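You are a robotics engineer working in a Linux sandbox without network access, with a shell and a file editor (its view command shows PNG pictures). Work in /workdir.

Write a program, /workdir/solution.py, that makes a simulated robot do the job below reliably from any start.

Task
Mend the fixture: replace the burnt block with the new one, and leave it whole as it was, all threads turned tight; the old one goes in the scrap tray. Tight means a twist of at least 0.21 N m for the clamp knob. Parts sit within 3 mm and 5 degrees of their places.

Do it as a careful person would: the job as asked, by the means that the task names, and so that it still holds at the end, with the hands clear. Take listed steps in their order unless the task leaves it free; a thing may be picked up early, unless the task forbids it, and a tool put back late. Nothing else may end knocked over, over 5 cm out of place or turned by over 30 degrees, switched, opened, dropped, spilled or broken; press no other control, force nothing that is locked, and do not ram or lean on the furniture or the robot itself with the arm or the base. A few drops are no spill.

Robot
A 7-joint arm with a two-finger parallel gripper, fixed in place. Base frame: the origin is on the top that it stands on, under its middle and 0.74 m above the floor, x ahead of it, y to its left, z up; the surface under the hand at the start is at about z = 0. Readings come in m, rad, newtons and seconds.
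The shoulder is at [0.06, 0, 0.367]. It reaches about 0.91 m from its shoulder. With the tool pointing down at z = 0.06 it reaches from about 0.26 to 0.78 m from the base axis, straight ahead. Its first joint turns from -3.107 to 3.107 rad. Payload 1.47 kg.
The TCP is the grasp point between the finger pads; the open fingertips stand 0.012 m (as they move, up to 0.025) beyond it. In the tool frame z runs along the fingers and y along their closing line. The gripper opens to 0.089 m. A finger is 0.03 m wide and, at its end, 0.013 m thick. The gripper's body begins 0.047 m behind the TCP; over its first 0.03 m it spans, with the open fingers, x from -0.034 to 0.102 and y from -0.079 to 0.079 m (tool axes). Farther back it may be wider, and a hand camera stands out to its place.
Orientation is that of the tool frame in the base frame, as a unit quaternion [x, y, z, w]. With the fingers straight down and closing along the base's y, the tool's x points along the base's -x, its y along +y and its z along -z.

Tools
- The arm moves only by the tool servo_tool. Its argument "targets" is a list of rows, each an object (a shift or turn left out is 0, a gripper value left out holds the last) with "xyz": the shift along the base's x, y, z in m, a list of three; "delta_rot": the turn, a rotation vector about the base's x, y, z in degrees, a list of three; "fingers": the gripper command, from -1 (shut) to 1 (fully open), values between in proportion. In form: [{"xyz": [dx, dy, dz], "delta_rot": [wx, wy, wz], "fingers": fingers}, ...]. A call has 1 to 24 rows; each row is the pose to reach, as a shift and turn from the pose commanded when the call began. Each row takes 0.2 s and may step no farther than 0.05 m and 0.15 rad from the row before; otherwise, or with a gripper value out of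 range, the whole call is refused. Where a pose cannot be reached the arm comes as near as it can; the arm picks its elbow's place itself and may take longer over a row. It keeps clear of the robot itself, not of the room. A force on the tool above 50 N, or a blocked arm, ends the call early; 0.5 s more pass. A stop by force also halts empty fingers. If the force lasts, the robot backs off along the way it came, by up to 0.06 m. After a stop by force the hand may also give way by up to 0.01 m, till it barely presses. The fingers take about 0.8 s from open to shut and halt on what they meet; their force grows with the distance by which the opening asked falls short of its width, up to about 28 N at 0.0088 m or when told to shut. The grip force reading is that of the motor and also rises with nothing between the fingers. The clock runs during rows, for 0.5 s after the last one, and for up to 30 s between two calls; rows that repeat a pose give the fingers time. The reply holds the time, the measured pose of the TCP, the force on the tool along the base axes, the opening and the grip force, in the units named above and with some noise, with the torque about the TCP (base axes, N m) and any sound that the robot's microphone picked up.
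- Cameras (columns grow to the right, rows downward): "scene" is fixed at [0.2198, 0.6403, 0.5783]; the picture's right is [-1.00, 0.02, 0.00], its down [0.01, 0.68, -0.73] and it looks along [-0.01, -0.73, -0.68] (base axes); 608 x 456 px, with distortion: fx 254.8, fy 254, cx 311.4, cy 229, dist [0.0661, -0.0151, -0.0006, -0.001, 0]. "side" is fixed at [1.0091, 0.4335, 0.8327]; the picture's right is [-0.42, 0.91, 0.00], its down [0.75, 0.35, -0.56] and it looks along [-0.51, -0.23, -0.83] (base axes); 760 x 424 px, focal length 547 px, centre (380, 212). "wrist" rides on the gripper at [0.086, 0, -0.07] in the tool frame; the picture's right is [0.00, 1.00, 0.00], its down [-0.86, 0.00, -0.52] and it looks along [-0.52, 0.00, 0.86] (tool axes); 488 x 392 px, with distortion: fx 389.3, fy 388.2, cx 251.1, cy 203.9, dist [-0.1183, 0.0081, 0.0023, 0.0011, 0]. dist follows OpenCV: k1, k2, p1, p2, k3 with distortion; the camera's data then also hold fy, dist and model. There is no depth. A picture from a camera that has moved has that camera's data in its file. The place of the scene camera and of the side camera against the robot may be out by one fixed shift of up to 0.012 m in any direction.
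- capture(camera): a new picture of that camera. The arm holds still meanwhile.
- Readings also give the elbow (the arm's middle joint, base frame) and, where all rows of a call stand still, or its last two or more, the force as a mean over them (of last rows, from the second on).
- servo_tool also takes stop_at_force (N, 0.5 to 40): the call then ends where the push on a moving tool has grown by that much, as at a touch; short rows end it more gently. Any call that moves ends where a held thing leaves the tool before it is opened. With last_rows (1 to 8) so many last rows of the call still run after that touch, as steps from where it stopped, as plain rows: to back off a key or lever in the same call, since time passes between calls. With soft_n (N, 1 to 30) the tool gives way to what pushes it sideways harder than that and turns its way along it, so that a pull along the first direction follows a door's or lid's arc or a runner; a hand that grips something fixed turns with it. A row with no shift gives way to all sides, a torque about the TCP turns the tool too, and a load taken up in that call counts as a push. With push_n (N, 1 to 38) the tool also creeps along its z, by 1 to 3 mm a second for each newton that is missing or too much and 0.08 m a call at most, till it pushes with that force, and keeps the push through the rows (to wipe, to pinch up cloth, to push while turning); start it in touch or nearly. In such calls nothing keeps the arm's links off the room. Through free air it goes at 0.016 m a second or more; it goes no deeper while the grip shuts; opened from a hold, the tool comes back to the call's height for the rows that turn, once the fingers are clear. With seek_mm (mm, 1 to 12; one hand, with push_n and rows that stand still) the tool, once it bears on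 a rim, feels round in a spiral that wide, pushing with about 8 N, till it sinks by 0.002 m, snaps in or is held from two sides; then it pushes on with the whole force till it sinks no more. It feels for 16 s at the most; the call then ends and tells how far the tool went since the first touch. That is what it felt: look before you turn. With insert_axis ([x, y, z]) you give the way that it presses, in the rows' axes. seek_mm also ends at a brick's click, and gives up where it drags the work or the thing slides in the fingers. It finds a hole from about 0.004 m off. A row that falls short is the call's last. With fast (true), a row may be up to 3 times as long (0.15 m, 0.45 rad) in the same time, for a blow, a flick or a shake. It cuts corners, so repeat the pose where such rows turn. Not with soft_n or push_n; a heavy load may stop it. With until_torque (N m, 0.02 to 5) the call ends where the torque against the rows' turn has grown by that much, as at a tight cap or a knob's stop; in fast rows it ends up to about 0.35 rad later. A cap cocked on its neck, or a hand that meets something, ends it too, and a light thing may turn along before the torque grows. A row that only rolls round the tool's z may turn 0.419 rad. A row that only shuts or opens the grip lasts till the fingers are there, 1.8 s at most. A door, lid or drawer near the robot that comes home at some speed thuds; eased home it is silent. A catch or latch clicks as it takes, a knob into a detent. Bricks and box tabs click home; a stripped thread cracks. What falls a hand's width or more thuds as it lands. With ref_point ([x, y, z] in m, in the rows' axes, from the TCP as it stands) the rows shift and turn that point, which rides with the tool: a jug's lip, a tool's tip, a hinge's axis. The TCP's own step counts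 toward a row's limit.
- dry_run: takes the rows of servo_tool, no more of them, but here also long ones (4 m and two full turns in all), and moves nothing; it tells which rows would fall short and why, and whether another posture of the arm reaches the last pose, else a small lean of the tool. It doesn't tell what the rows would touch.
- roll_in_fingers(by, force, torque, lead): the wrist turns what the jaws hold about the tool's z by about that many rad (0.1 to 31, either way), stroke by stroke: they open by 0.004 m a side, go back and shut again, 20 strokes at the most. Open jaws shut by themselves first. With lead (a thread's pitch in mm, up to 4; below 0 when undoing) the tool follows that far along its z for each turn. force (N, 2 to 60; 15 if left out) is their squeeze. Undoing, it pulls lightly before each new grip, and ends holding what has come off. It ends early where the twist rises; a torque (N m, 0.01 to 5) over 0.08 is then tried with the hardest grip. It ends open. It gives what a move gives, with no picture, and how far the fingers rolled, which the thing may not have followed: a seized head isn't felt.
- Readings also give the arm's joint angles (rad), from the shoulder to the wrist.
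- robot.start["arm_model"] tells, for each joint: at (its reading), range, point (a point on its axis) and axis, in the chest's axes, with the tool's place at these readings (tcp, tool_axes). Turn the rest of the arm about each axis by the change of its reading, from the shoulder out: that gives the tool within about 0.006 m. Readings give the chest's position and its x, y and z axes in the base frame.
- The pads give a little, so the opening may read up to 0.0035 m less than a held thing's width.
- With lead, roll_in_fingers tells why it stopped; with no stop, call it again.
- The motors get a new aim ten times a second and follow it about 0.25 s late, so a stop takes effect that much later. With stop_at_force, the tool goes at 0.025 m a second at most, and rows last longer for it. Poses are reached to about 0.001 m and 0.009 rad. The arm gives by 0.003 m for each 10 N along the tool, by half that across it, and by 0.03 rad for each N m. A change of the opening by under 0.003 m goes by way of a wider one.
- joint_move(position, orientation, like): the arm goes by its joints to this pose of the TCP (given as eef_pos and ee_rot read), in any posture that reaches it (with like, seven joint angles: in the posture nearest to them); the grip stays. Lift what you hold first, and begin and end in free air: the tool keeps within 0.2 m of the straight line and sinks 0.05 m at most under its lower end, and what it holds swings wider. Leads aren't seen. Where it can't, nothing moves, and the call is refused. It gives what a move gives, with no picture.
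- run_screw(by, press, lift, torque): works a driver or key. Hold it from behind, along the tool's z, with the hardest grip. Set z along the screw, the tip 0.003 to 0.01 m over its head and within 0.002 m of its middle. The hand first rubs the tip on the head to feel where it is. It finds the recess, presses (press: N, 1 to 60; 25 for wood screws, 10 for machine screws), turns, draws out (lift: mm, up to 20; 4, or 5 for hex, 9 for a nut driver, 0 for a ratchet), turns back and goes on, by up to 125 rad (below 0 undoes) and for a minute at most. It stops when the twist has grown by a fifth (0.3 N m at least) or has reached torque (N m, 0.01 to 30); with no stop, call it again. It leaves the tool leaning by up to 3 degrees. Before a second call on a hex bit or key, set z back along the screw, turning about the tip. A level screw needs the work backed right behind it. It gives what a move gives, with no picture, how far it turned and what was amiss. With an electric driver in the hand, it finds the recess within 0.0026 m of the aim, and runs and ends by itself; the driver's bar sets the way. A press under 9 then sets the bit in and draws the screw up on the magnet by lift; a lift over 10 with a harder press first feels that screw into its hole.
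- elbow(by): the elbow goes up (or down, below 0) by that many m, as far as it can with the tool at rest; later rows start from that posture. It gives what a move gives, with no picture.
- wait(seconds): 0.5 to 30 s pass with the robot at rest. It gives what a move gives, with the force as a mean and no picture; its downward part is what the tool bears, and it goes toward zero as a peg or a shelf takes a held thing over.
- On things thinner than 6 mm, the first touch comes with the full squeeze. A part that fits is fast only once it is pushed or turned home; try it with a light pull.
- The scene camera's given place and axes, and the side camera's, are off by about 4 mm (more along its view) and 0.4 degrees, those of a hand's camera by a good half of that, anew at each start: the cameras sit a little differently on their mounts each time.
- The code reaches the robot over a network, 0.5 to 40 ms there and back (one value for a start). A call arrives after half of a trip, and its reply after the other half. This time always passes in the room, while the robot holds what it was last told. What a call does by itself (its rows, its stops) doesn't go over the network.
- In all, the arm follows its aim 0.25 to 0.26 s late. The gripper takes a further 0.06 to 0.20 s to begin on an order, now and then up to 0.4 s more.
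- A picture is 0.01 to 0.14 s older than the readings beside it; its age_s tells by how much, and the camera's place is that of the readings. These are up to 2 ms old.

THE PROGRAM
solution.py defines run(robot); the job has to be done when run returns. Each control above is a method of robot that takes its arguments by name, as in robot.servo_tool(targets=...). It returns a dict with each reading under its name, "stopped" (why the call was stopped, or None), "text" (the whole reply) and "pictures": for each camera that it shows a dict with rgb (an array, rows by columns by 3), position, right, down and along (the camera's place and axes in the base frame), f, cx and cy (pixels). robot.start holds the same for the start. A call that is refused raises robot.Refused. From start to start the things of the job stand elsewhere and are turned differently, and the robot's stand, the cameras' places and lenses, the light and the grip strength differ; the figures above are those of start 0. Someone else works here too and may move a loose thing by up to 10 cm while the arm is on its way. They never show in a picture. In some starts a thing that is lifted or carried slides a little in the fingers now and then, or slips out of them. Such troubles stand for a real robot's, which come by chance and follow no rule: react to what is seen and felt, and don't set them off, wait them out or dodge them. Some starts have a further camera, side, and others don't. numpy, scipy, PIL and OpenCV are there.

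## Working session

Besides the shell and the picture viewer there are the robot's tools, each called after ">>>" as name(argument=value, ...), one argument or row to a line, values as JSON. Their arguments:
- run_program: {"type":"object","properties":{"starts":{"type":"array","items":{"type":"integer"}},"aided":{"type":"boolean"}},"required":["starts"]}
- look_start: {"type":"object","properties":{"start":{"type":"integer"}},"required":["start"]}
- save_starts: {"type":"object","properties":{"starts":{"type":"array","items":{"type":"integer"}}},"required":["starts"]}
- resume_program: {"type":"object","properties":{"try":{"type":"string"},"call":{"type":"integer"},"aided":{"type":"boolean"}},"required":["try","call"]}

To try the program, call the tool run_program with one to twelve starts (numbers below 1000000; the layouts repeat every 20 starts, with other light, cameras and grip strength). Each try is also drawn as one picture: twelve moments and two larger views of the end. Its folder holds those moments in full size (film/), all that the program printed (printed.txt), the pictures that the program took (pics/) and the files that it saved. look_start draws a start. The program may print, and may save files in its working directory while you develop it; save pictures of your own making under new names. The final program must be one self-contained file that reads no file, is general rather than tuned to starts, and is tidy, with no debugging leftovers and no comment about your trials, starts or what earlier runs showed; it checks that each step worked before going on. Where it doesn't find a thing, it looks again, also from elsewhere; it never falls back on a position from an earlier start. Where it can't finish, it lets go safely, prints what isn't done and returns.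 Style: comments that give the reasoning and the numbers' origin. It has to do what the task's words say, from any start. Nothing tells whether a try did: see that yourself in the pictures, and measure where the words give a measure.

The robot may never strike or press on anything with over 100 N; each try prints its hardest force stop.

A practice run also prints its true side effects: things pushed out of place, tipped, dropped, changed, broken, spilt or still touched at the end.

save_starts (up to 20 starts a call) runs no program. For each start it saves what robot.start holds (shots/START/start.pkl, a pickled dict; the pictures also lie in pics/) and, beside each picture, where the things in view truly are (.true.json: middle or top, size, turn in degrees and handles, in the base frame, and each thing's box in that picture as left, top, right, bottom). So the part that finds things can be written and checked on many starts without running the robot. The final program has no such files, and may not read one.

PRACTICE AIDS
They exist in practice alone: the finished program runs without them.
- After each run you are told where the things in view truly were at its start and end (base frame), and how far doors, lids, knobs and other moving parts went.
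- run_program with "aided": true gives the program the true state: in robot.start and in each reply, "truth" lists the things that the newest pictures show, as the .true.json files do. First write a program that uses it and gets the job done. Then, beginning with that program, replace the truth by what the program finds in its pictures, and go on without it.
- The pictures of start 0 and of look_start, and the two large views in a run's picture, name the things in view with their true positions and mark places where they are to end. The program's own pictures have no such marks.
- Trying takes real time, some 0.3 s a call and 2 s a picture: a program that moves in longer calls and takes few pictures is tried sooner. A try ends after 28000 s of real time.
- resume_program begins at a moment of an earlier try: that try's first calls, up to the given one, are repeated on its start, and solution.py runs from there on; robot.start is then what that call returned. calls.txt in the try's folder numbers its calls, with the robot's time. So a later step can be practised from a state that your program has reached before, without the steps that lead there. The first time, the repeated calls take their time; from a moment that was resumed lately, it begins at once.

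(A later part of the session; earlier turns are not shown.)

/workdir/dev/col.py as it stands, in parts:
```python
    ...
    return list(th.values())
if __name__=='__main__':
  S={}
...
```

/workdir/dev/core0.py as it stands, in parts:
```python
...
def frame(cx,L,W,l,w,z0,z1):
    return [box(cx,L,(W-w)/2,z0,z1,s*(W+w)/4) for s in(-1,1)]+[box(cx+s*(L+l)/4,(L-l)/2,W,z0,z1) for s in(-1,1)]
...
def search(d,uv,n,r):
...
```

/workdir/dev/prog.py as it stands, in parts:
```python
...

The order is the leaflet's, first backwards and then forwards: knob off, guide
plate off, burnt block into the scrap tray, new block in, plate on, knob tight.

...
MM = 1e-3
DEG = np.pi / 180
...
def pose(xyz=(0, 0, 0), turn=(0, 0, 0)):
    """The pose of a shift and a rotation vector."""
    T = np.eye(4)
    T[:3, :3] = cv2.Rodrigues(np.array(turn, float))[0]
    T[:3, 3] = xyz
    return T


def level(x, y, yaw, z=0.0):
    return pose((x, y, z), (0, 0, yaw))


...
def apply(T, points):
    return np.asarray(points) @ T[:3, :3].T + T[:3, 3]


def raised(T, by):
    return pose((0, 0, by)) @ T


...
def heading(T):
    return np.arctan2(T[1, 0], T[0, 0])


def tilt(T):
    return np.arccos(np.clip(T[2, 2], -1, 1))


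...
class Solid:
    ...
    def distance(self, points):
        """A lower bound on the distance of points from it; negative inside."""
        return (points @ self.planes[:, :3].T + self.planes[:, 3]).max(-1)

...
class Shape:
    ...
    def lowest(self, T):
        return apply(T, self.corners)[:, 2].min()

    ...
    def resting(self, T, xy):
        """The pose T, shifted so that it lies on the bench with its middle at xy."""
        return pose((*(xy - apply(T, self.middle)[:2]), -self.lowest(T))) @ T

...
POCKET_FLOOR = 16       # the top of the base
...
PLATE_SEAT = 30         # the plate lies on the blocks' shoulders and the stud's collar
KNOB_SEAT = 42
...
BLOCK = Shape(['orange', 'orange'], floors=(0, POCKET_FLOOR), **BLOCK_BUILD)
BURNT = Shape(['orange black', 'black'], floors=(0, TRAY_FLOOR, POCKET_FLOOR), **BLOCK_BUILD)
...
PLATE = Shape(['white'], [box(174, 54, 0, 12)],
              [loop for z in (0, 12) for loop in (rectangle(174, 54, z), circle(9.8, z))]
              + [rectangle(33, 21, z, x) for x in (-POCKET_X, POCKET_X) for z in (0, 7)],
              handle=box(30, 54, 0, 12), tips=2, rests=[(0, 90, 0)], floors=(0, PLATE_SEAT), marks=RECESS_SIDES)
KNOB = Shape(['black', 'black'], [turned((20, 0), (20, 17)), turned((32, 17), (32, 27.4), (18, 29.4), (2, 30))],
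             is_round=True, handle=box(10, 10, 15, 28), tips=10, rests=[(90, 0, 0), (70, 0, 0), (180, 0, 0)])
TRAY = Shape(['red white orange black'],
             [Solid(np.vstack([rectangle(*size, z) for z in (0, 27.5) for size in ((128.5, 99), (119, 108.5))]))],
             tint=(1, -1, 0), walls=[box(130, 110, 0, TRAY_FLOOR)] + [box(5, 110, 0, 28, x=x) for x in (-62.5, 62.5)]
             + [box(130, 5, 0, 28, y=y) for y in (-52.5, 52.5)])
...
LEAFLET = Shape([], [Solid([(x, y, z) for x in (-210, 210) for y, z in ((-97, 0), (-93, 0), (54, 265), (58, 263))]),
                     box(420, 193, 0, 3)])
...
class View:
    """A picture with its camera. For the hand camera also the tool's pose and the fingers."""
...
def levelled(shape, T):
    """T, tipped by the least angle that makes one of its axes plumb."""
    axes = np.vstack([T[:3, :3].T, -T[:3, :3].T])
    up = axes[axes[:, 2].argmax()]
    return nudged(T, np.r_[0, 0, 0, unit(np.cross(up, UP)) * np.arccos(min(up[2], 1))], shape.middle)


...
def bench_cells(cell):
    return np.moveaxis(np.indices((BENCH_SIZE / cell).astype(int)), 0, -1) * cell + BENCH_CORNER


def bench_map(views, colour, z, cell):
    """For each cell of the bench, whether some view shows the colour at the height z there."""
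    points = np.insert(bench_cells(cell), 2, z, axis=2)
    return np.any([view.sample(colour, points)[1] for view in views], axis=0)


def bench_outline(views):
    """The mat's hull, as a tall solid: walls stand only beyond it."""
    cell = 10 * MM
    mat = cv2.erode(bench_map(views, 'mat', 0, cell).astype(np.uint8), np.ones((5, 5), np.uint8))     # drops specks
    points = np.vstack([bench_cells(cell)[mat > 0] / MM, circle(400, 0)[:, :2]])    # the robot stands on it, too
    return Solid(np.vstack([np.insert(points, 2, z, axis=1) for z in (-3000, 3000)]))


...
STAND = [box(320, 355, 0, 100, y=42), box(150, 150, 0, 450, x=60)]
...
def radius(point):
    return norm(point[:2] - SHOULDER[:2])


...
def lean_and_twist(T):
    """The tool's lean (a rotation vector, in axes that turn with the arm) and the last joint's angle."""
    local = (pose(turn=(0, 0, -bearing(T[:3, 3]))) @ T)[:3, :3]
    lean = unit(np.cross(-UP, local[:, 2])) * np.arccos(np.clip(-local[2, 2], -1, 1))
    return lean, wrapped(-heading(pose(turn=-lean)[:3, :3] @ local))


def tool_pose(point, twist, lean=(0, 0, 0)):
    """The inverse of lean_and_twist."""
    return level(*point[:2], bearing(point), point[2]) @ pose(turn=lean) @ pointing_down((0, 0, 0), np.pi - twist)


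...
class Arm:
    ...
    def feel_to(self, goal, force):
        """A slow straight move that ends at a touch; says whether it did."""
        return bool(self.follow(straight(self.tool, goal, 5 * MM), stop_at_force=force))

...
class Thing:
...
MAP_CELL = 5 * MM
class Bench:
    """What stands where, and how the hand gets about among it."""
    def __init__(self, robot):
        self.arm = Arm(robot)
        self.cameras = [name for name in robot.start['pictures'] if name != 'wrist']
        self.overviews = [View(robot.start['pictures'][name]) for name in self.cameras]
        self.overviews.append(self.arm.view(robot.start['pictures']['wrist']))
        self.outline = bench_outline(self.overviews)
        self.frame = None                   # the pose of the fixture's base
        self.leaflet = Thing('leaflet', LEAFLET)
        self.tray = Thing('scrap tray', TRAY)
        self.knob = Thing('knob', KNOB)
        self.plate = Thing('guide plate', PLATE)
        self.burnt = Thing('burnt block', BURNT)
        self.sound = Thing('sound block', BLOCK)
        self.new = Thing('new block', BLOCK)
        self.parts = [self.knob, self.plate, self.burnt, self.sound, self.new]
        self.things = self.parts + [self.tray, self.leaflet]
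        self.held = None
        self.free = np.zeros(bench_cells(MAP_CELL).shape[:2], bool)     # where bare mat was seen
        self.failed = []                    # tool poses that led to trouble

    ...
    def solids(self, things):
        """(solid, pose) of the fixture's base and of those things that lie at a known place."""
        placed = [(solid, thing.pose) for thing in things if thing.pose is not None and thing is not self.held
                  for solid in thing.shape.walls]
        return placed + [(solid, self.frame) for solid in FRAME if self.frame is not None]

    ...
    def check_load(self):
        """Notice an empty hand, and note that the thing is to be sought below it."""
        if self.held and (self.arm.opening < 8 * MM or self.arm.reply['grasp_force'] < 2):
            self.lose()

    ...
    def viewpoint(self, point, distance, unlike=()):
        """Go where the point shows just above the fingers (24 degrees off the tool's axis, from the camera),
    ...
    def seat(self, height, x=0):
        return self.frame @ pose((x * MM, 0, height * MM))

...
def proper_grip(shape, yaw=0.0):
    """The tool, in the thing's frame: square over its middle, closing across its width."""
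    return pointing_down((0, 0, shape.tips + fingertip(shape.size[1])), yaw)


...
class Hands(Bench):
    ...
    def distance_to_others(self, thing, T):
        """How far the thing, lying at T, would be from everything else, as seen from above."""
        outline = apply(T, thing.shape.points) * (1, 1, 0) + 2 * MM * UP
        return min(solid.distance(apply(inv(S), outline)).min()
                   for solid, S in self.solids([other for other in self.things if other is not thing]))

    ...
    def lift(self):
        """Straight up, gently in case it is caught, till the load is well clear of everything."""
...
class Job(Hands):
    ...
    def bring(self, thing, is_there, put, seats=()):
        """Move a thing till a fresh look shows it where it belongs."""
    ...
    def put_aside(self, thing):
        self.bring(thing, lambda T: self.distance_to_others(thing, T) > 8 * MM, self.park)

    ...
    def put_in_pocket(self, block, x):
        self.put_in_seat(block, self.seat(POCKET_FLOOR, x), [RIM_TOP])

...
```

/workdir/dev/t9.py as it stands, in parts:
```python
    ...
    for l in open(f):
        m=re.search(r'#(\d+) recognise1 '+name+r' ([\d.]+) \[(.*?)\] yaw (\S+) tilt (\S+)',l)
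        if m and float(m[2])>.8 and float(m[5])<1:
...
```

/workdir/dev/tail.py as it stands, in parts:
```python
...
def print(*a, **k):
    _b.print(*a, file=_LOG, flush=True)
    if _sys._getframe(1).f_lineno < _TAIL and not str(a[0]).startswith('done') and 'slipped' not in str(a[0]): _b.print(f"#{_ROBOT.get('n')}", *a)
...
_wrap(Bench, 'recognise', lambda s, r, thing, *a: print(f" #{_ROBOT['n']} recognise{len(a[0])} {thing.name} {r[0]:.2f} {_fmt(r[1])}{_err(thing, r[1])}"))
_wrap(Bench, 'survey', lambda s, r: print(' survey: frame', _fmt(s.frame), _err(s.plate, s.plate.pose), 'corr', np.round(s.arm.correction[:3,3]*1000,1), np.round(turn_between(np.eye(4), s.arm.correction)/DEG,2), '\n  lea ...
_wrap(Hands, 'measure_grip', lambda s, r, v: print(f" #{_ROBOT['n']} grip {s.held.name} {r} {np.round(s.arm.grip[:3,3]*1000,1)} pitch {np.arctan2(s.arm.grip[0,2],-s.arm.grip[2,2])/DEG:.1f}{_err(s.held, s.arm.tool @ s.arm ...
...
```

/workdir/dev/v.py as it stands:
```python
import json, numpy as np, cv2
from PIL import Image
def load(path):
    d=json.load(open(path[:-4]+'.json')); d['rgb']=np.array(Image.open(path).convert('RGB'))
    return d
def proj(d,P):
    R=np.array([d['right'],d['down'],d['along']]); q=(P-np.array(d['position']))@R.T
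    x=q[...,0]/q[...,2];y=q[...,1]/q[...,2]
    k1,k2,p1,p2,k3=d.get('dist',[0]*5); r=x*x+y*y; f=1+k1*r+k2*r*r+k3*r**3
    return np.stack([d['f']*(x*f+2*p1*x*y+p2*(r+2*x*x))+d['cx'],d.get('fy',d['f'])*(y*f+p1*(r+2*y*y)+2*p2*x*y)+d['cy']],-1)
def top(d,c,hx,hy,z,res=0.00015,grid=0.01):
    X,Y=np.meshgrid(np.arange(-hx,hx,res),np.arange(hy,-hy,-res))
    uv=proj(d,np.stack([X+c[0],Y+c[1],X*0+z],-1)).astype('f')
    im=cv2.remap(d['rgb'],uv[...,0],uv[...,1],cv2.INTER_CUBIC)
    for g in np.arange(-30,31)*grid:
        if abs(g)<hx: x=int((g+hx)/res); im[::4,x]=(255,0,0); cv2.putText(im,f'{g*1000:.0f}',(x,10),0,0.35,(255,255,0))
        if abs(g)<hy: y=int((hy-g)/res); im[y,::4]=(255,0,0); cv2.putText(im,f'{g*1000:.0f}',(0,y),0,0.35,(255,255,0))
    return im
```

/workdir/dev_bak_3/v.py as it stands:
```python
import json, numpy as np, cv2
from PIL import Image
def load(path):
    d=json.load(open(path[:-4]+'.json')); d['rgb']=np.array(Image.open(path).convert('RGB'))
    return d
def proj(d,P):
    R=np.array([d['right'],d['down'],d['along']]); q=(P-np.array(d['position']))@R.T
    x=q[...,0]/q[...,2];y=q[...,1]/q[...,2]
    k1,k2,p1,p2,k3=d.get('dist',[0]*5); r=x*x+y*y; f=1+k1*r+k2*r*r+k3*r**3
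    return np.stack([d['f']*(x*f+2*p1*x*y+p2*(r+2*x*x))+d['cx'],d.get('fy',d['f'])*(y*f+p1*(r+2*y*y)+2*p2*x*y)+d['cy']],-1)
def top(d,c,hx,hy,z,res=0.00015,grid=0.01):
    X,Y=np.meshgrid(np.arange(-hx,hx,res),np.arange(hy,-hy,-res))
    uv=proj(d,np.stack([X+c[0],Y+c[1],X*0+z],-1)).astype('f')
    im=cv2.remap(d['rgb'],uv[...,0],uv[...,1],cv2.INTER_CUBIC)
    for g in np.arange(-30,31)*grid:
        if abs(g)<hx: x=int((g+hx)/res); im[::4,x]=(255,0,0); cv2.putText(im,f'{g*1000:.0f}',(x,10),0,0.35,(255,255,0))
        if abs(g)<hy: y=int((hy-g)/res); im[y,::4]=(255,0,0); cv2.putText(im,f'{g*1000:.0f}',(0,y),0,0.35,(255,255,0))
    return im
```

View /workdir/runs/029_start1015/film.png

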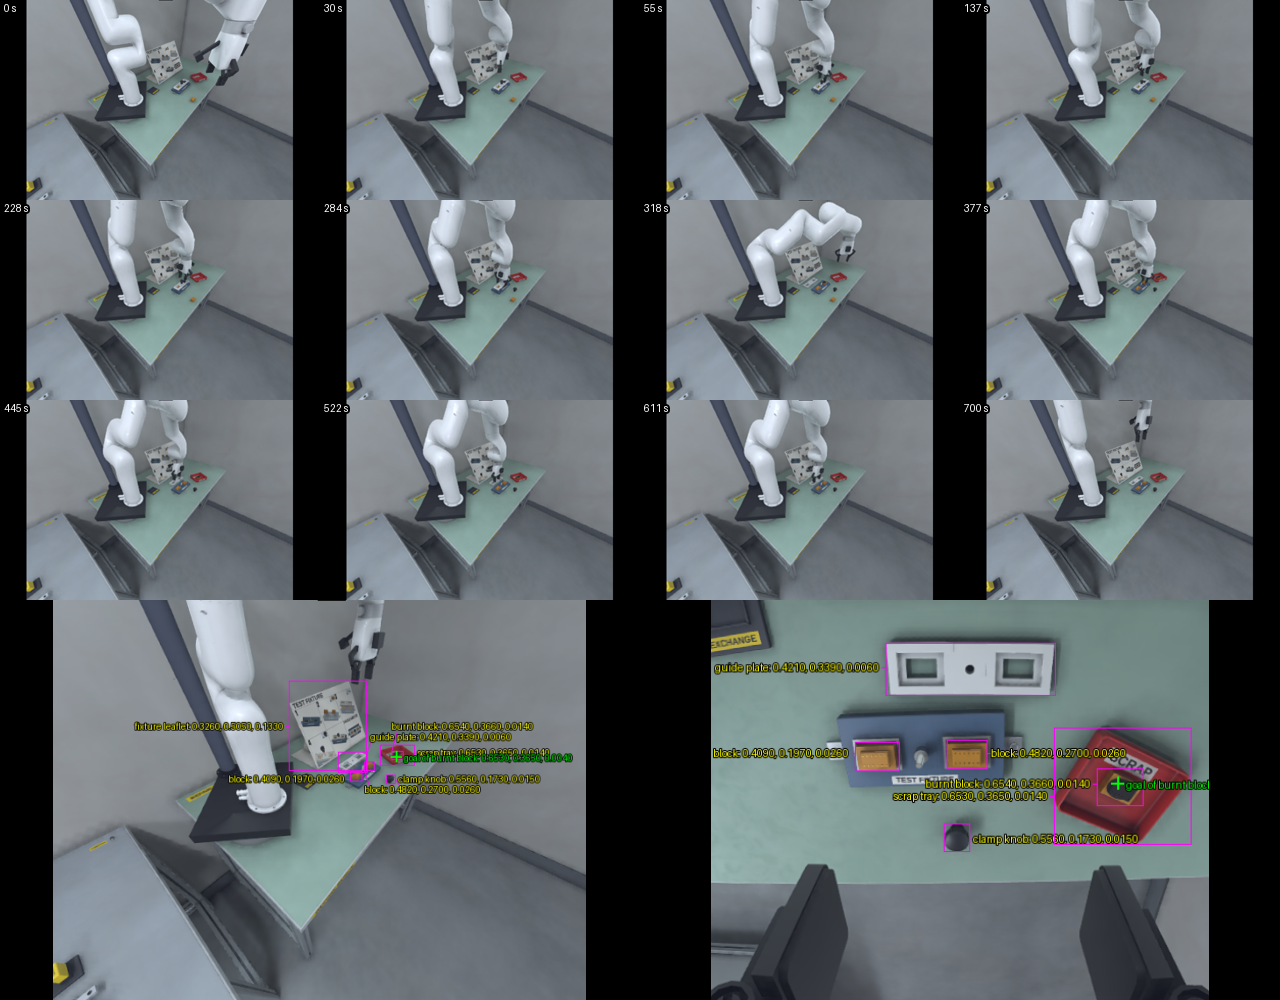

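```bash
cd /workdir; sed -n 140,230p runs/029_start1015/calls.txt | cut -c1-170; ls runs/029_start1015/pics | grep png | sed -n 25,70p | tr '\n' ' '; cat dev/t7.py
```

```text
140 389.8 s capture
141 391.9 s servo_tool
142 393.4 s servo_tool
143 393.4 s capture
144 396.5 s servo_tool
145 396.5 s capture
146 400.2 s servo_tool
147 400.2 s capture
148 403.6 s servo_tool
149 403.6 s capture
150 406.2 s servo_tool
151 411.5 s servo_tool
152 412.5 s elbow
153 412.5 s capture
154 414.8 s servo_tool
155 415.5 s servo_tool
156 417.1 s servo_tool
157 419.0 s servo_tool
158 420.3 s servo_tool
159 421.2 s elbow
160 421.2 s capture
161 422.1 s servo_tool
162 423.7 s servo_tool
163 424.8 s servo_tool
164 426.1 s servo_tool
165 428.0 s servo_tool
166 428.0 s capture
167 430.0 s servo_tool
168 431.5 s servo_tool
169 431.6 s capture
170 433.8 s servo_tool
171 434.7 s servo_tool
172 435.4 s servo_tool
173 436.1 s servo_tool
174 437.7 s servo_tool
175 439.1 s servo_tool
176 440.4 s servo_tool
177 440.4 s capture
178 441.3 s servo_tool
179 442.7 s servo_tool
180 443.6 s servo_tool
181 444.9 s servo_tool
182 446.9 s servo_tool
183 446.9 s capture
184 448.8 s servo_tool
185 450.4 s servo_tool
186 450.4 s capture
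187 452.5 s servo_tool
188 453.2 s servo_tool
189 455.0 s servo_tool
190 456.4 s servo_tool
191 457.8 s servo_tool
192 457.8 s capture
193 458.7 s servo_tool
194 460.2 s servo_tool
195 461.1 s servo_tool
196 462.6 s servo_tool
197 464.4 s servo_tool
198 464.4 s capture
199 466.4 s servo_tool
200 467.9 s servo_tool
201 467.9 s capture
202 470.2 s servo_tool
203 470.9 s servo_tool
204 471.6 s servo_tool
205 472.3 s servo_tool
206 473.1 s servo_tool
207 473.8 s servo_tool
208 475.4 s servo_tool
209 476.7 s servo_tool
210 478.1 s servo_tool
211 478.1 s capture
212 478.9 s servo_tool
213 480.5 s servo_tool
214 481.4 s servo_tool
215 482.7 s servo_tool
216 484.4 s servo_tool
217 484.4 s capture
218 486.2 s servo_tool
219 487.7 s servo_tool
220 487.7 s capture
221 490.0 s servo_tool
222 490.7 s servo_tool
223 491.4 s servo_tool
224 492.1 s servo_tool
225 492.9 s servo_tool
226 493.7 s servo_tool
227 494.4 s servo_tool
228 495.1 s servo_tool
229 496.7 s servo_tool
230 498.0 s servo_tool
119_wrist.png 126_wrist.png 128_wrist.png 130_wrist.png 133_wrist.png 136_wrist.png 142_wrist.png 156_wrist.png 158_wrist.png 160_wrist.png 163_wrist.png 165_wrist.png 168_wrist.png 170_wrist.png 174_wrist.png 181_wrist.png 188_wrist.png 191_wrist.png 199_wrist.png 206_wrist.png 209_wrist.png 215_wrist.png 221_wrist.png 224_wrist.png 235_wrist.png 241_wrist.png 244_wrist.png 257_wrist.png 263_wrist.png 266_wrist.png 275_wrist.png 282_wrist.png 285_wrist.png 291_wrist.png 297_wrist.png 301_wrist.png 308_wrist.png 314_wrist.png 318_wrist.png 330_wrist.png 336_wrist.png 340_wrist.png 346_wrist.png 352_wrist.png 356_wrist.png 365_wrist.png from tl import *
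import sys
run=sys.argv[1]
sheet([np.array(Image.open(picfile(run,int(n))).convert('RGB')) for n in sys.argv[2:]],3)
```

```bash
cd /workdir/dev; python3 t7.py 029_start1015 140 143 145 147 149 153 160 166 169 177 183 186
```

```text
(no output)
```

View /tmp/a.png

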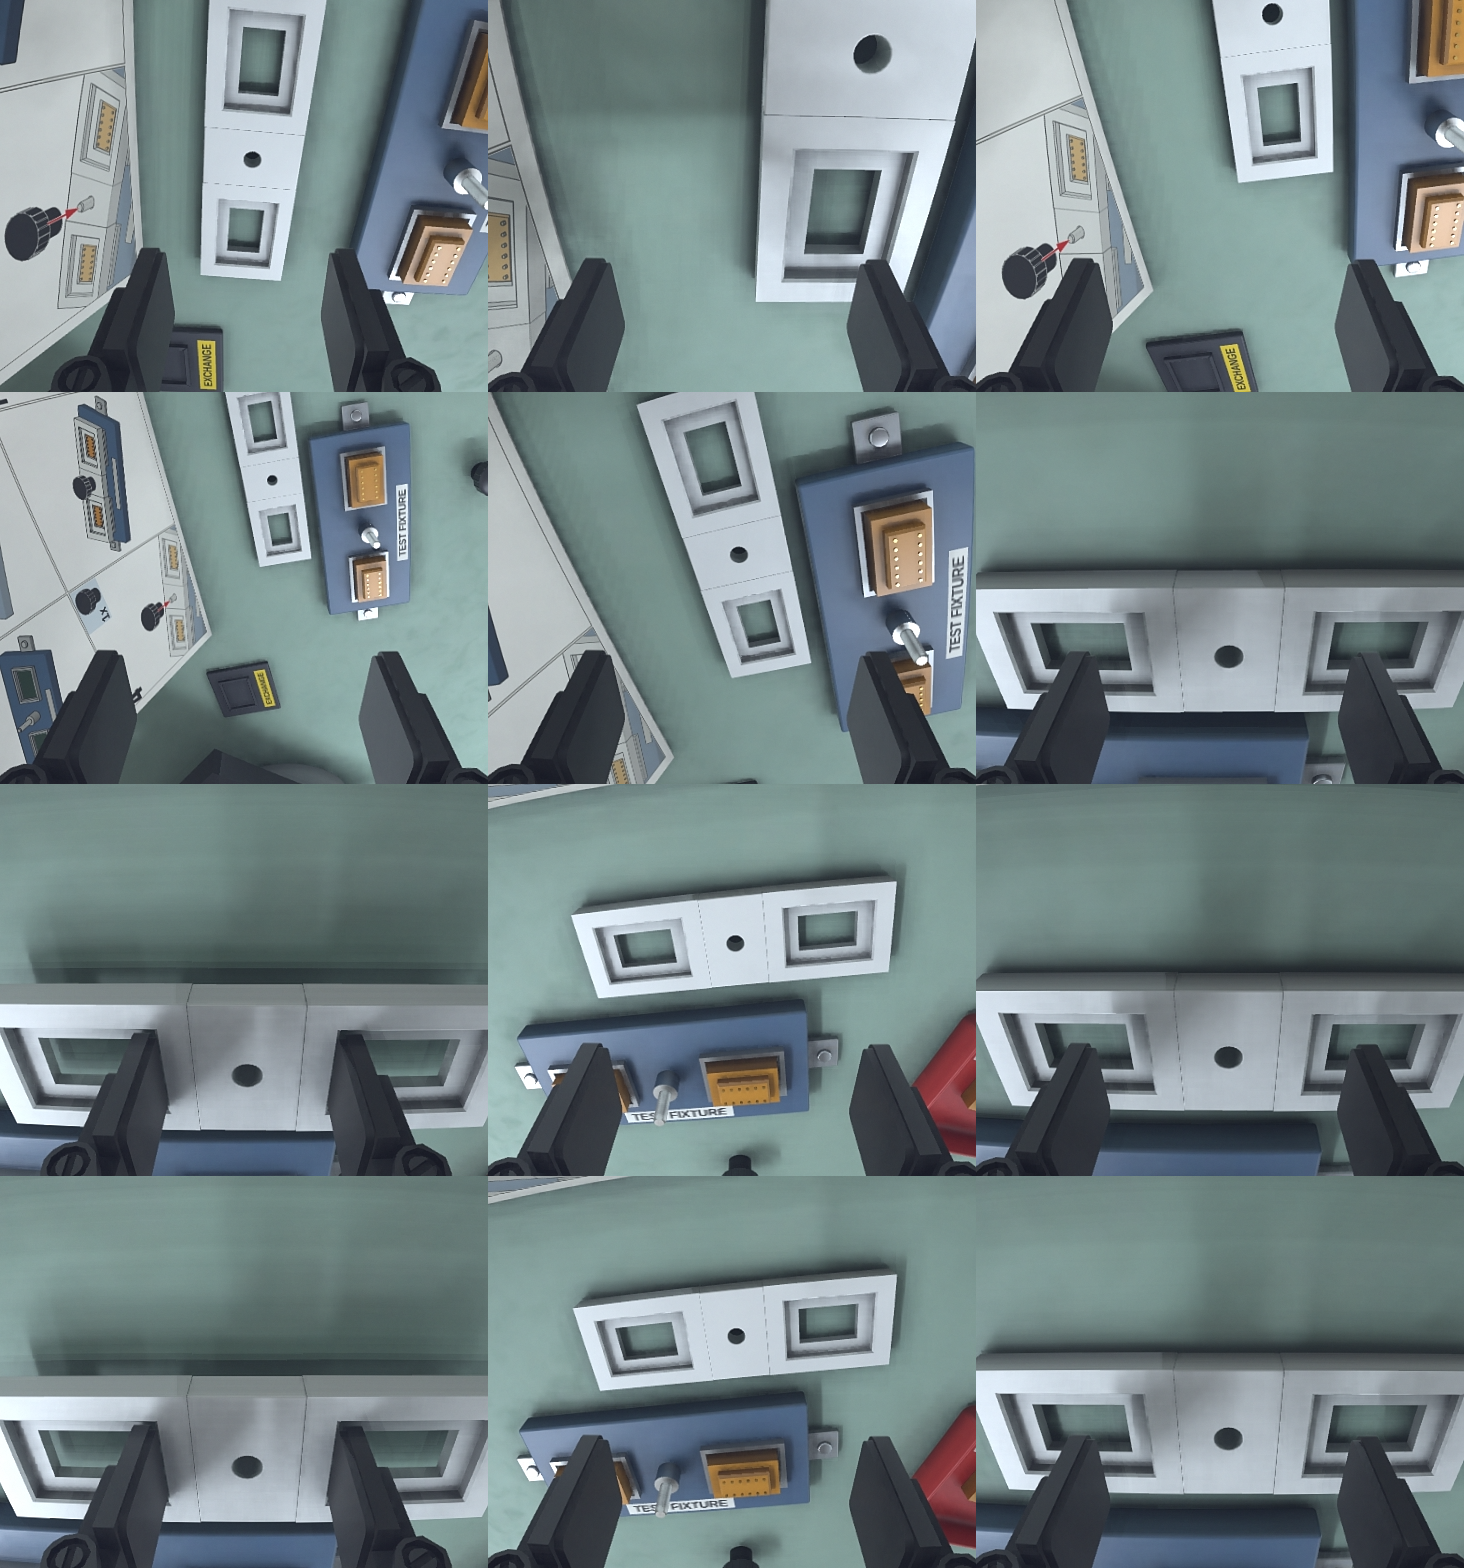

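```bash
cd /workdir; ls shots | tr '\n' ' '; ls shots/3 shots/3/pics 2>/dev/null; cat dev/t11.py; echo ----; cat dev/t12.py; echo ---; cat dev/tl.py; nproc; python3 -c "
import json,glob
for f in glob.glob('shots/3/pics/*.true.json')[:1]: print(open(f).read()[:1500])"
```

```text
0 1 10 103 11 12 123 13 14 143 15 16 17 18 19 2 20 21 23 24 25 26 27 28 29 3 30 31 32 33 34 35 36 37 38 39 4 43 5 6 63 7 8 83 9 shots/3:
pics
start.pkl

shots/3/pics:
000_scene.json
000_scene.png
000_scene.true.json
000_side.json
000_side.png
000_side.true.json
000_wrist.json
000_wrist.png
000_wrist.true.json
# dataset of in-hand pictures
from tl import *
import sys,v as _v
D=[]
for f in sorted(glob.glob('../runs/*/log.txt')):
    run=f.split('/')[2]
    if int(run[:3])<15 or run.startswith('023') : continue
    L=open(f).read()
    for m in re.finditer(r'like (\S+) edges \S+ colour \S+\n #(\d+) grip (new block|burnt block|knob|guide plate) (\w+) \[(.*?)\] pitch (\S+)(?: ERR (\[.*?\]) dyaw (\S+) truetilt (\S+))?',L):
        if abs(float(m[6]))>12: continue
        try: file=picfile(run,int(m[2]))
        except Exception as e: continue
        D.append(dict(run=run,n=int(m[2]),name=m[3],like=float(m[1]),g=np.array(m[5].split(),float)*MM,pitch=float(m[6]),err=m[7] and eval(m[7]),tt=m[9],file=file))
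pickle.dump(D,open('/tmp/inhand.pkl','wb')); print(len(D))
seen=set()
for d in D:
    if d['run'] in seen: continue
    seen.add(d['run'])
    v=View(_v.load(d['file']),mount,corr_of(d['run']),.03)
    g=v.rgb.astype('f'); m=cv2.erode(v.masks['mat'].astype(np.uint8),np.ones((15,15),np.uint8))>0
    ys,xs=np.nonzero(m); k=np.random.default_rng(0).integers(len(ys),size=600)
    uv=np.c_[xs[k],ys[k]].astype(float); a=np.random.default_rng(1).uniform(0,6.3,600); n=np.c_[np.cos(a),np.sin(a)]
    o,s=v.find_edges(uv,n,3,None,np.zeros(600,bool))
    print(d['run'],'mat',np.median(g[...,1][m]),'grain p50 p90 p99',np.percentile(s,[50,90,99]).round(1))
----
from tl import *
import sys,v as _v,prog,collections
D=pickle.load(open('/tmp/inhand.pkl','rb'))
SH={'new block':BLOCK,'burnt block':BURNT,'knob':KNOB,'guide plate':PLATE}
def go(d):
    shape=SH[d['name']]; out=[]
    g=pointing_down((0,0,0),0)@pose(turn=(0,-d['pitch']*DEG,0)); g=inv(proper_grip(shape)); g=nudged(g,np.r_[0,0,0,0,-d['pitch']*DEG,0]); g[:3,3]=d['g']
    pic=_v.load(d['file'])
    for thr,shrink in((6,0),(4,0),(6,3),(4,3)):
        prog.EDGE_CONTRAST=thr
        v=View(pic,mount,corr_of(d['run']),shape.size[1]-0.0003)
        if shrink: v.screens+=[(s,v.tool) for s in finger_solids(shape.size[1]-shrink*MM)]
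        row=[]
        for sh in (0,9):
            g2=pose((sh*MM,0,0))@g
            T=fit_edges(shape,[v],lambda x: v.tool@nudged(g2,x,shape.middle),(1.5*MM,.7*MM,1.5*MM,1*DEG,3*DEG,1.5*DEG))
            dd=(inv(v.tool)@T)[:3,3]-d['g']
            row+=[likeness(shape,[v],T),norm(dd)*1000]
        out.append(row)
    return out
from multiprocessing import Pool
with Pool(4) as p: Rr=np.array(p.map(go,D))
for name in SH:
    k=[i for i,d in enumerate(D) if d['name']==name and (d['err'] is None or norm(d['err'])<2.5)]
    print(name,len(k))
    for j,lab in enumerate(('6,0','4,0','6,3','4,3')):
        r=Rr[k,j]; w=r[r[:,3]>3,2]
        print('  ',lab,'right pct0,5,25,50',np.percentile(r[:,0],[0,5,25,50]).round(2),'moved p50,95,100',np.percentile(r[:,1],[50,95,100]).round(1),'wrong p50,90,100',np.percentile(w,[50,90,100]).round(2) if len(w) else None,len(w))
---
from prog import *
import pickle,time,v as _v
from PIL import Image
def tool_of(r):
    T=np.eye(4); T[:3,:3]=Rotation.from_quat(r['ee_rot']).as_matrix(); T[:3,3]=r['eef_pos']; return T
s0=pickle.load(open('../shots/0/start.pkl','rb'))
mount=inv(tool_of(s0))@camera_pose(s0['pictures']['wrist'])
def W(run,n,w=.089,c=np.eye(4)): return View(_v.load(f'../runs/{run:03d}_start0/pics/{n:03d}_wrist.png'),mount,c,w)
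def P(n,w,c): return View(pickle.load(open(f'../runs/005_start0/{n}.pkl','rb'))['pictures']['wrist'],mount,c,w)
def draw(view,items,scale=1.0,crop=None):
    im=cv2.resize(view.rgb,None,fx=scale,fy=scale,interpolation=cv2.INTER_CUBIC)
    for shape,T in items:
        p,*_=shape.edges(view,T)
        for u in view.pixels(apply(T,p)): cv2.circle(im,tuple(int(a) for a in np.round((u+.5)*scale-.5)),int(scale>1.2),(255,0,0),-1)
    if crop:
        c=((view.pixels(apply(T,shape.middle))+.5)*scale).astype(int); im=np.array(Image.fromarray(im).crop((c[0]-crop,c[1]-crop,c[0]+crop,c[1]+crop)))
    return im
def sheet(ims,cols,out='/tmp/a.png'):
    h=max(i.shape[0] for i in ims);w=max(i.shape[1] for i in ims); A=np.zeros((h*((len(ims)+cols-1)//cols),w*cols,3),np.uint8)
    for k,i in enumerate(ims): A[k//cols*h:k//cols*h+i.shape[0],k%cols*w:k%cols*w+i.shape[1]]=i
    Image.fromarray(A).save(out)
def fmt(T): return f'{np.round(T[:3,3]*1000,1)} yaw {heading(T)/DEG:.1f} tilt {tilt(T)/DEG:.1f}'
def calib(V,F):
    def model(x):
        for v in V: v.pose=v.given@pose(x[6:9],x[9:])
        return nudged(F,x)
    T=fit_edges(FIXTURE,V,model,LYING_FLAT+(3*MM,)*3+(.5*DEG,)*3,reaches=(10,7,5,3,2,2))
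    return T,inv(V[0].given)@V[0].pose
import re,json,glob,os
def corr_of(run):
    m=re.search(r'corr \[(.*?)\] \[(.*?)\]',open(f'../runs/{run}/log.txt' if os.path.exists(f'../runs/{run}/log.txt') else f'../runs/{run}/printed.txt').read()); f=lambda s:np.array([float(a) for a in s.split()])
    return pose(f(m[1])*MM,f(m[2])*DEG)
def R(run,n,w=.06): return View(_v.load(f'../runs/{run}/pics/{n:03d}_wrist.png'),mount,corr_of(run),w)
def drawm(view,shape,T,scale=3,crop=220):
    im=cv2.resize(view.rgb,None,fx=scale,fy=scale,interpolation=cv2.INTER_CUBIC)
    p,*_=shape.edges(view,T); q,uv,_,_=edge_matches(shape,view,T,3)
    good=q[norm(view.pixels(apply(T,q))-uv,axis=1)<1.2] if len(q) else q
    for pts,c in((p,(255,0,0)),(good,(0,255,255))):
        for u in view.pixels(apply(T,pts)): cv2.circle(im,tuple(int(a) for a in np.round((u+.5)*scale-.5)),1,c,-1)
    c=((view.pixels(apply(T,shape.middle))+.5)*scale).astype(int); return np.array(Image.fromarray(im).crop((c[0]-crop,c[1]-crop,c[0]+crop,c[1]+crop)))
def picfile(run,n):
    caps=[int(l.split()[0]) for l in open(f'../runs/{run}/calls.txt') if 'capture' in l]
    fs=[f for f in sorted(glob.glob(f'../runs/{run}/pics/*.png'),key=lambda f:int(os.path.basename(f).split('_')[0])) if not os.path.basename(f).startswith('000')]
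    return fs[caps.index(n)]
def R(run,n,w=.06): return View(_v.load(picfile(run,n)),mount,corr_of(run),w)
2
{"time_s": 0.0, "things": [{"name": "block", "centre": [0.2, 0.378, 0.026], "size": [0.044, 0.03, 0.02], "yaw": 90.0, "tilt": 0, "foot_top_z": [0.016, 0.036]}, {"name": "block", "centre": [0.316, 0.388, 0.01], "size": [0.044, 0.03, 0.02], "yaw": -76.0, "tilt": 0, "foot_top_z": [0.0, 0.02], "box": [259, -14, 313, 32]}, {"name": "guide plate", "centre": [0.2, 0.43, 0.036], "size": [0.174, 0.054, 0.012], "yaw": 90.0, "tilt": 0, "foot_top_z": [0.03, 0.042]}, {"name": "clamp knob", "centre": [0.2, 0.43, 0.057], "size": [0.032, 0.032, 0.03], "yaw": 90.0, "tilt": 0, "foot_top_z": [0.042, 0.072]}, {"name": "burnt block", "centre": [0.2, 0.482, 0.026], "size": [0.044, 0.03, 0.02], "yaw": 90.0, "tilt": 0, "foot_top_z": [0.016, 0.036]}, {"name": "scrap", "top": [0.21, 0.735, 0.004], "size": [0.124, 0.104], "yaw": 89.0}, {"name": "exchange stand", "centre": [0.146, 0.219, 0.005], "size": [0.084, 0.08, 0.009], "yaw": 81.0, "tilt": 0, "foot_top_z": [0.0, 0.009]}]}
```

```bash
cd /workdir; sed -n 70,125p dev/tail.py; grep -n "" runs/029_start1010/calls.txt | sed -n 140,185p | cut -d: -f2- | tr '\n' ';'
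```

```text
def _init(self, r, robot):
    _ROBOT['job'] = self; _ROBOT['rng'] = np.random.default_rng(int(robot.start['pictures']['wrist']['rgb'].sum()))
_wrap(Bench, '__init__', _init)
_run = run
def run(robot):
    t = _time.process_time()
    try: _run(robot)
    finally: _b.print('cpu', round(_time.process_time() - t), 'calls', _ROBOT.get('n'))
_TEST = None
if _TEST == 'flip':
    _lift = Hands.lift
    def _flip(self, j5):
        arm = self.arm; self.rise()
        self.travel(tool_pose(self.over_bench(0.45), 1.0))
        j = arm.joints
        arm.swing(tool_pose(arm.tool[:3, 3], 1.0, (0.15 * np.sign(j5), 0, 0)), [*j[:4], j5, -1.2, j[6] - np.pi])
        print('  flipped', arm.joints)
    def _lift2(self):
        _lift(self)
        if self.held is self.burnt and not _ROBOT.get('f1'):
            _ROBOT['f1'] = 1; _flip(self, 2.95); self.arm.joints[4] = 2.95; raise Trouble('test flip held')
    Hands.lift = _lift2
    _survey = Bench.survey
    def _survey2(self):
        _survey(self); _flip(self, -2.8)
    Bench.survey = _survey2
if _TEST in ('flip', 'upend'):
    _wrong = wrong_face
    def wrong_face(shape, views, T):
        if _ROBOT.get('lie') and shape is PLATE and abs(T[2, 2]) > 0.7:
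            return _wrong(shape, views, T @ shape.upended)
        return _wrong(shape, views, T)
    _put = Job.put_in_seat
    def _put2(self, thing, seat, stages):
        if thing is self.plate:
            _ROBOT['lie'] = True; thing.pose = thing.pose @ PLATE.upended; creases = PLATE.creases
            PLATE.creases = [apply(PLATE.upended, c) for c in creases]
            self.bring(thing, lambda T: tilt(T) < 10 * DEG, self.park)
            _ROBOT['lie'] = False; PLATE.creases = creases; thing.pose = thing.pose @ PLATE.upended; print('  lie ends')
        _put(self, thing, seat, stages)
    Job.put_in_seat = _put2
if _TEST == 'bridge':
    _choose = Hands.choose_grip
    def _choose2(self, thing, seats):
        if thing is self.plate and _ROBOT.get('b', 0) < 3:
            _ROBOT['b'] = _ROBOT.get('b', 0) + 1
            if _ROBOT['b'] == 2:
                options = [o for o in makeshift_grips(PLATE, thing.pose) if o[1] == BRIDGE * MM]
                return min(options, key=lambda o: self.effort(o[0], o[1] + 2 * PLAY))[:2] if print('  bridge efforts', [self.effort(o[0], o[1] + 2 * PLAY) for o in options]) is None else None
        return _choose(self, thing, seats)
    Hands.choose_grip = _choose2
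140 405.4 s servo_tool;141 407.3 s servo_tool;142 408.2 s servo_tool;143 409.9 s servo_tool;144 409.9 s capture;145 412.4 s servo_tool;146 412.4 s capture;147 415.9 s servo_tool;148 415.9 s capture;149 417.5 s servo_tool;150 420.0 s servo_tool;151 420.0 s capture;152 422.4 s servo_tool;153 423.5 s servo_tool;154 424.2 s servo_tool;155 424.9 s servo_tool;156 425.6 s servo_tool;157 426.3 s servo_tool;158 427.0 s servo_tool;159 428.7 s servo_tool;160 430.0 s servo_tool;161 433.2 s servo_tool;162 433.2 s capture;163 434.3 s servo_tool;164 435.0 s servo_tool;165 435.8 s servo_tool;166 437.1 s servo_tool;167 438.2 s servo_tool;168 455.3 s servo_tool;169 457.2 s servo_tool;170 458.1 s servo_tool;171 458.1 s capture;172 459.3 s servo_tool;173 460.6 s servo_tool;174 461.3 s servo_tool;175 462.6 s servo_tool;176 463.7 s servo_tool;177 465.2 s servo_tool;178 466.9 s servo_tool;179 466.9 s capture;180 470.4 s servo_tool;181 470.4 s capture;182 471.8 s servo_tool;183 474.0 s servo_tool;184 474.0 s capture;185 476.3 s servo_tool;
```

```bash
cd /workdir/dev; python3 t7.py 029_start1010 146 148 151 162 171 179 181 184; sed -n 186,215p ../runs/029_start1010/calls.txt | tr '\n' ';'
```

```text
186 477.0 s servo_tool;187 477.7 s servo_tool;188 478.4 s servo_tool;189 479.1 s servo_tool;190 480.2 s servo_tool;191 481.6 s servo_tool;192 484.2 s servo_tool;193 484.2 s capture;194 485.4 s servo_tool;195 486.1 s servo_tool;196 486.8 s servo_tool;197 487.6 s servo_tool;198 488.3 s servo_tool;199 489.0 s servo_tool;200 489.7 s servo_tool;201 490.9 s servo_tool;202 492.0 s servo_tool;203 494.1 s servo_tool;204 495.8 s servo_tool;205 496.6 s elbow;206 496.6 s capture;207 497.6 s servo_tool;208 500.5 s servo_tool;209 502.5 s servo_tool;210 503.2 s servo_tool;211 503.9 s servo_tool;212 504.6 s servo_tool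;213 505.3 s servo_tool;214 506.0 s servo_tool;215 506.7 s servo_tool;
```

View /tmp/a.png

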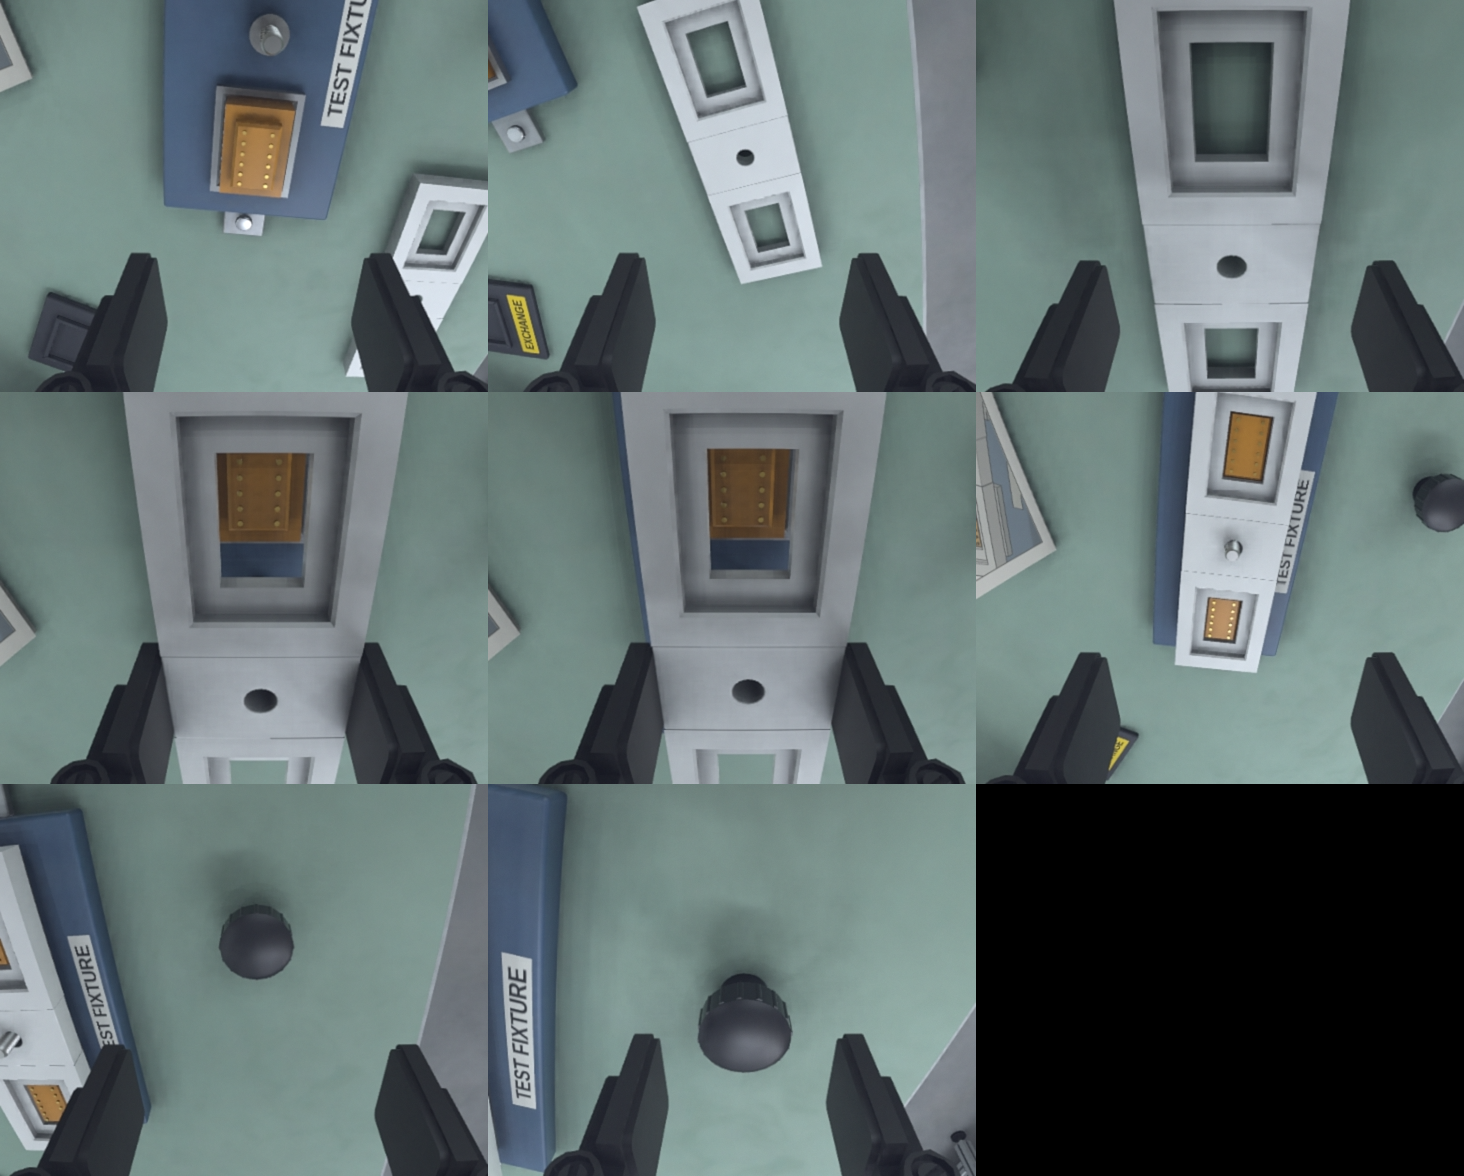

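```bash
cd /workdir/dev; cat > sim.py <<'EOF'
# geometry-only test of the planner: parts are moved / toppled at random, and the real bring() logic must get them home
from tl import *
import prog, sys, builtins, collections
def parse(line):
    m=re.search(r'\[(.*?)\] yaw (\S+)',line); x=eval(m[1]); return level(x[0]*MM,x[1]*MM,float(m[2])*DEG,0)
def layouts():
    out={}
    for f in sorted(glob.glob('../runs/*/log.txt')):
        run=f.split('/')[2]
        if int(run[:3])<14: continue
        L=open(f).read().split('\n'); k=[i for i,l in enumerate(L) if l.startswith(' survey: frame')]
        if not k: continue
        k=k[0]; s=int(run.split('start')[1])
        out[s]=(run,[parse(L[k+i]) for i in range(4)],int(L[k+3].split('pocket')[1]))
    return out
def prepare(s):
    run,(frame,leaf,tray,new),pocket=LAY[s]
    fs=sorted(glob.glob(f'../runs/{run}/pics/*.png'),key=lambda f:int(os.path.basename(f).split('_')[0]))
    first=[f for f in fs if os.path.basename(f).startswith('000')]; rest=[f for f in fs if f not in first]
    V=lambda f:View(_v.load(f),mount,np.eye(4),.089) if 'wrist' in f else View(_v.load(f))
    outline=bench_outline([V(f) for f in first+rest[:4]])
    free=np.zeros(bench_cells(MAP_CELL).shape[:2],bool)
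    for f in rest[:14]:
        if 'wrist' in f: free|=bench_map([V(f)],'mat',0,MAP_CELL)
    return outline,free
import v as _v
class Log(list): pass
class FakeArm(Arm):
    def __init__(s,T): s.tool=s.before=T; s.mount=mount; s.opening=.089; s.grip=None; s.twist=lean_and_twist(T)[1]; s.joints=[0]*7; s.reply={'grasp_force':20}
    def do(s,*a,**k): return None
    def follow(s,path,**o):
        s.before=s.tool; s.tool=path[-1]
        if o.get('stop_at_force')==4 and s.job.held: s.tool=raised(s.tool,8*MM)
        s.twist=lean_and_twist(s.tool)[1]
    def set_opening(s,o): s.opening=min(o,.089)
    def raise_elbow(s): pass
prog.fit_at_rest=lambda shape,views,T:T
prog.likeness=lambda *a:1
class Dummy:
    def share(s,*a): return 0
class Sim(Job):
    def __init__(s,start,prep):
        run,(frame,leaf,tray,new),s.pocket=LAY[start]
        class R: start=s0
        Bench.__init__(s,R) if False else None
        s.arm=FakeArm(tool_pose(np.r_[frame[:2,3],.2],0)); s.arm.job=s
        s.outline,free=prep; s.free=free.copy(); s.frame=frame
        s.leaflet=Thing('leaflet',LEAFLET,leaf); s.tray=Thing('scrap tray',TRAY,tray)
        s.knob=Thing('knob',KNOB,s.seat(KNOB_SEAT)); s.plate=Thing('guide plate',PLATE,s.seat(PLATE_SEAT))
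        s.burnt=Thing('burnt block',BURNT,s.seat(POCKET_FLOOR,s.pocket)); s.sound=Thing('sound block',BLOCK,s.seat(POCKET_FLOOR,-s.pocket))
        s.new=Thing('new block',BLOCK,new); s.parts=[s.knob,s.plate,s.burnt,s.sound,s.new]; s.things=s.parts+[s.tray,s.leaflet]
        s.held=None; s.failed=[]; s.cramped=[]; s.log=[]
    def look(s,at=None): return Dummy()
    def locate(s,thing):
        try: s.viewpoint(apply(thing.pose,thing.shape.middle),.13)
        except Trouble as t: s.log.append('noview')
        return []
    def measure_grip(s,v): return True
    def close_on(s,thing,tool,width):
        s.arm.follow([tool]); s.arm.opening=width; s.held,s.arm.grip=thing,inv(tool)@thing.pose
        s.log.append(f'pick{width*1000:.0f}/{norm(lean_and_twist(tool)[0])/DEG:.0f}')
    def let_go(s):
        t=s.held; Job.let_go(s)
        if t.shape.lowest(t.pose)<10*MM:
            T=t.pose if t is s.knob and tilt(t.pose)>30*DEG else levelled(t.shape,t.pose)
            t.pose=raised(T,-t.shape.lowest(T)); t.pose=pose((*s.rng.normal(0,.7*MM,2),0))@t.pose
            s.log.append(f'down{np.round(t.pose[:2,3]*1000).astype(int).tolist()}t{tilt(t.pose)/DEG:.0f}')
        else: t.pose=raised(t.pose,3*MM); s.log.append('seat')
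    def unscrew(s):
        s.arm.follow([tool_pose(np.r_[s.frame[:2,3],.054+proper_grip(KNOB)[2,3]],0)]); s.arm.opening=.032
        s.held,s.arm.grip=s.knob,inv(proper_grip(KNOB)); s.lift()
    def disturb(s,t,mode):
        rng=s.rng; base=t.pose[:2,3]
        if mode=='drop': base=base+(s.frame[:2,3]-base)*rng.random()
        for _ in range(300):
            a=rng.uniform(0,6.283); xy=base+rng.uniform(.02,.1)*np.array([np.cos(a),np.sin(a)])
            rest=np.eye(4) if mode=='move' or t is s.plate else t.shape.rests[rng.integers(len(t.shape.rests))]
            T=t.shape.resting(level(0,0,heading(t.pose)+rng.uniform(-1,1)*(.5 if mode=='move' or t is s.plate else 3.14))@rest,xy)
            P=apply(T,t.shape.points)
            if s.distance_to_others(t,T)>1*MM and s.outline.distance(P).max()<-.01 and STAND[0].distance(P).min()>.005 and s.tray.shape.solids[0].distance(apply(inv(s.tray.pose),P)).min()>0 and radius(T[:3,3])<.72:
                t.pose=T; s.log.append(f'{mode}{np.round(xy*1000).astype(int).tolist()}t{tilt(T)/DEG:.0f}d{s.distance_to_others(t,T)*1000:.0f}'); return
def one(job,mode):
    out=[]
    for name,thing,step in (('knob off',None,lambda:job.put_aside(job.knob)),('plate off',None,lambda:job.put_aside(job.plate)),
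        ('scrap',job.burnt if mode=='drop' else None,lambda:job.bring(job.burnt,lambda T:norm(T[:2,3]-job.tray.pose[:2,3])<.05,job.scrap)),
        ('new',job.new,lambda:job.put_in_pocket(job.new,job.pocket)),('plate',job.plate,job.put_plate_on),('knob',job.knob,job.put_knob_on)):
        job.log=[]; prog.print=lambda *a:job.log.append('!'+a[0][:34])
        if thing: job.disturb(thing,mode)
        try: step(); ok=True
        except Stuck: ok=False
        out.append((name,ok,job.log))
        if not ok: break
    return out
LAY=layouts()
def go(a):
    s,mode,seeds=a; prep=prepare(s); res=[]
    for seed in seeds:
        job=Sim(s,prep); job.rng=np.random.default_rng(seed*100003+s)
        res+=[(s,seed,*o) for o in one(job,mode)]
    return res
if __name__=='__main__':
    from multiprocessing import Pool
    mode=sys.argv[1]; seeds=range(int(sys.argv[2]),int(sys.argv[3])); starts=[int(a) for a in sys.argv[4:]] or sorted(LAY)
    with Pool(2) as p: res=sum(p.map(go,[(s,mode,seeds) for s in starts],1),[])
    print(len(starts),'starts',collections.Counter((r[2],sum(l.startswith('pick') for l in r[4]) if r[3] else 'FAIL') for r in res).most_common())
    for r in res:
        if not r[3] or sum(l.startswith(('pick','!')) for l in r[4])>(2 if mode=='move' else 4): print(r[:4],' '.join(r[4][:9]))
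EOF
export OMP_NUM_THREADS=1 OPENBLAS_NUM_THREADS=1; python3 -c "
import sim; print(sorted(sim.LAY))"; time python3 sim.py move 0 2 100 101 102 104
```

```text
[1, 3, 4, 6, 7, 8, 9, 10, 11, 12, 13, 14, 15, 16, 17, 19, 40, 41, 43, 44, 45, 46, 47, 48, 49, 50, 51, 52, 53, 54, 55, 56, 60, 61, 62, 63, 64, 65, 66, 100, 101, 102, 104, 105, 106, 107, 108, 109, 110, 111, 112, 1000, 1001, 1002, 1003, 1004, 1005]
4 starts [(('knob off', 0), 8), (('plate off', 1), 8), (('scrap', 1), 8), (('knob', 1), 8), (('new', 1), 7), (('plate', 1), 6), (('plate', 2), 2), (('new', 2), 1)]
real	0m34.488s
user	1m4.295s
sys	0m0.282s
```

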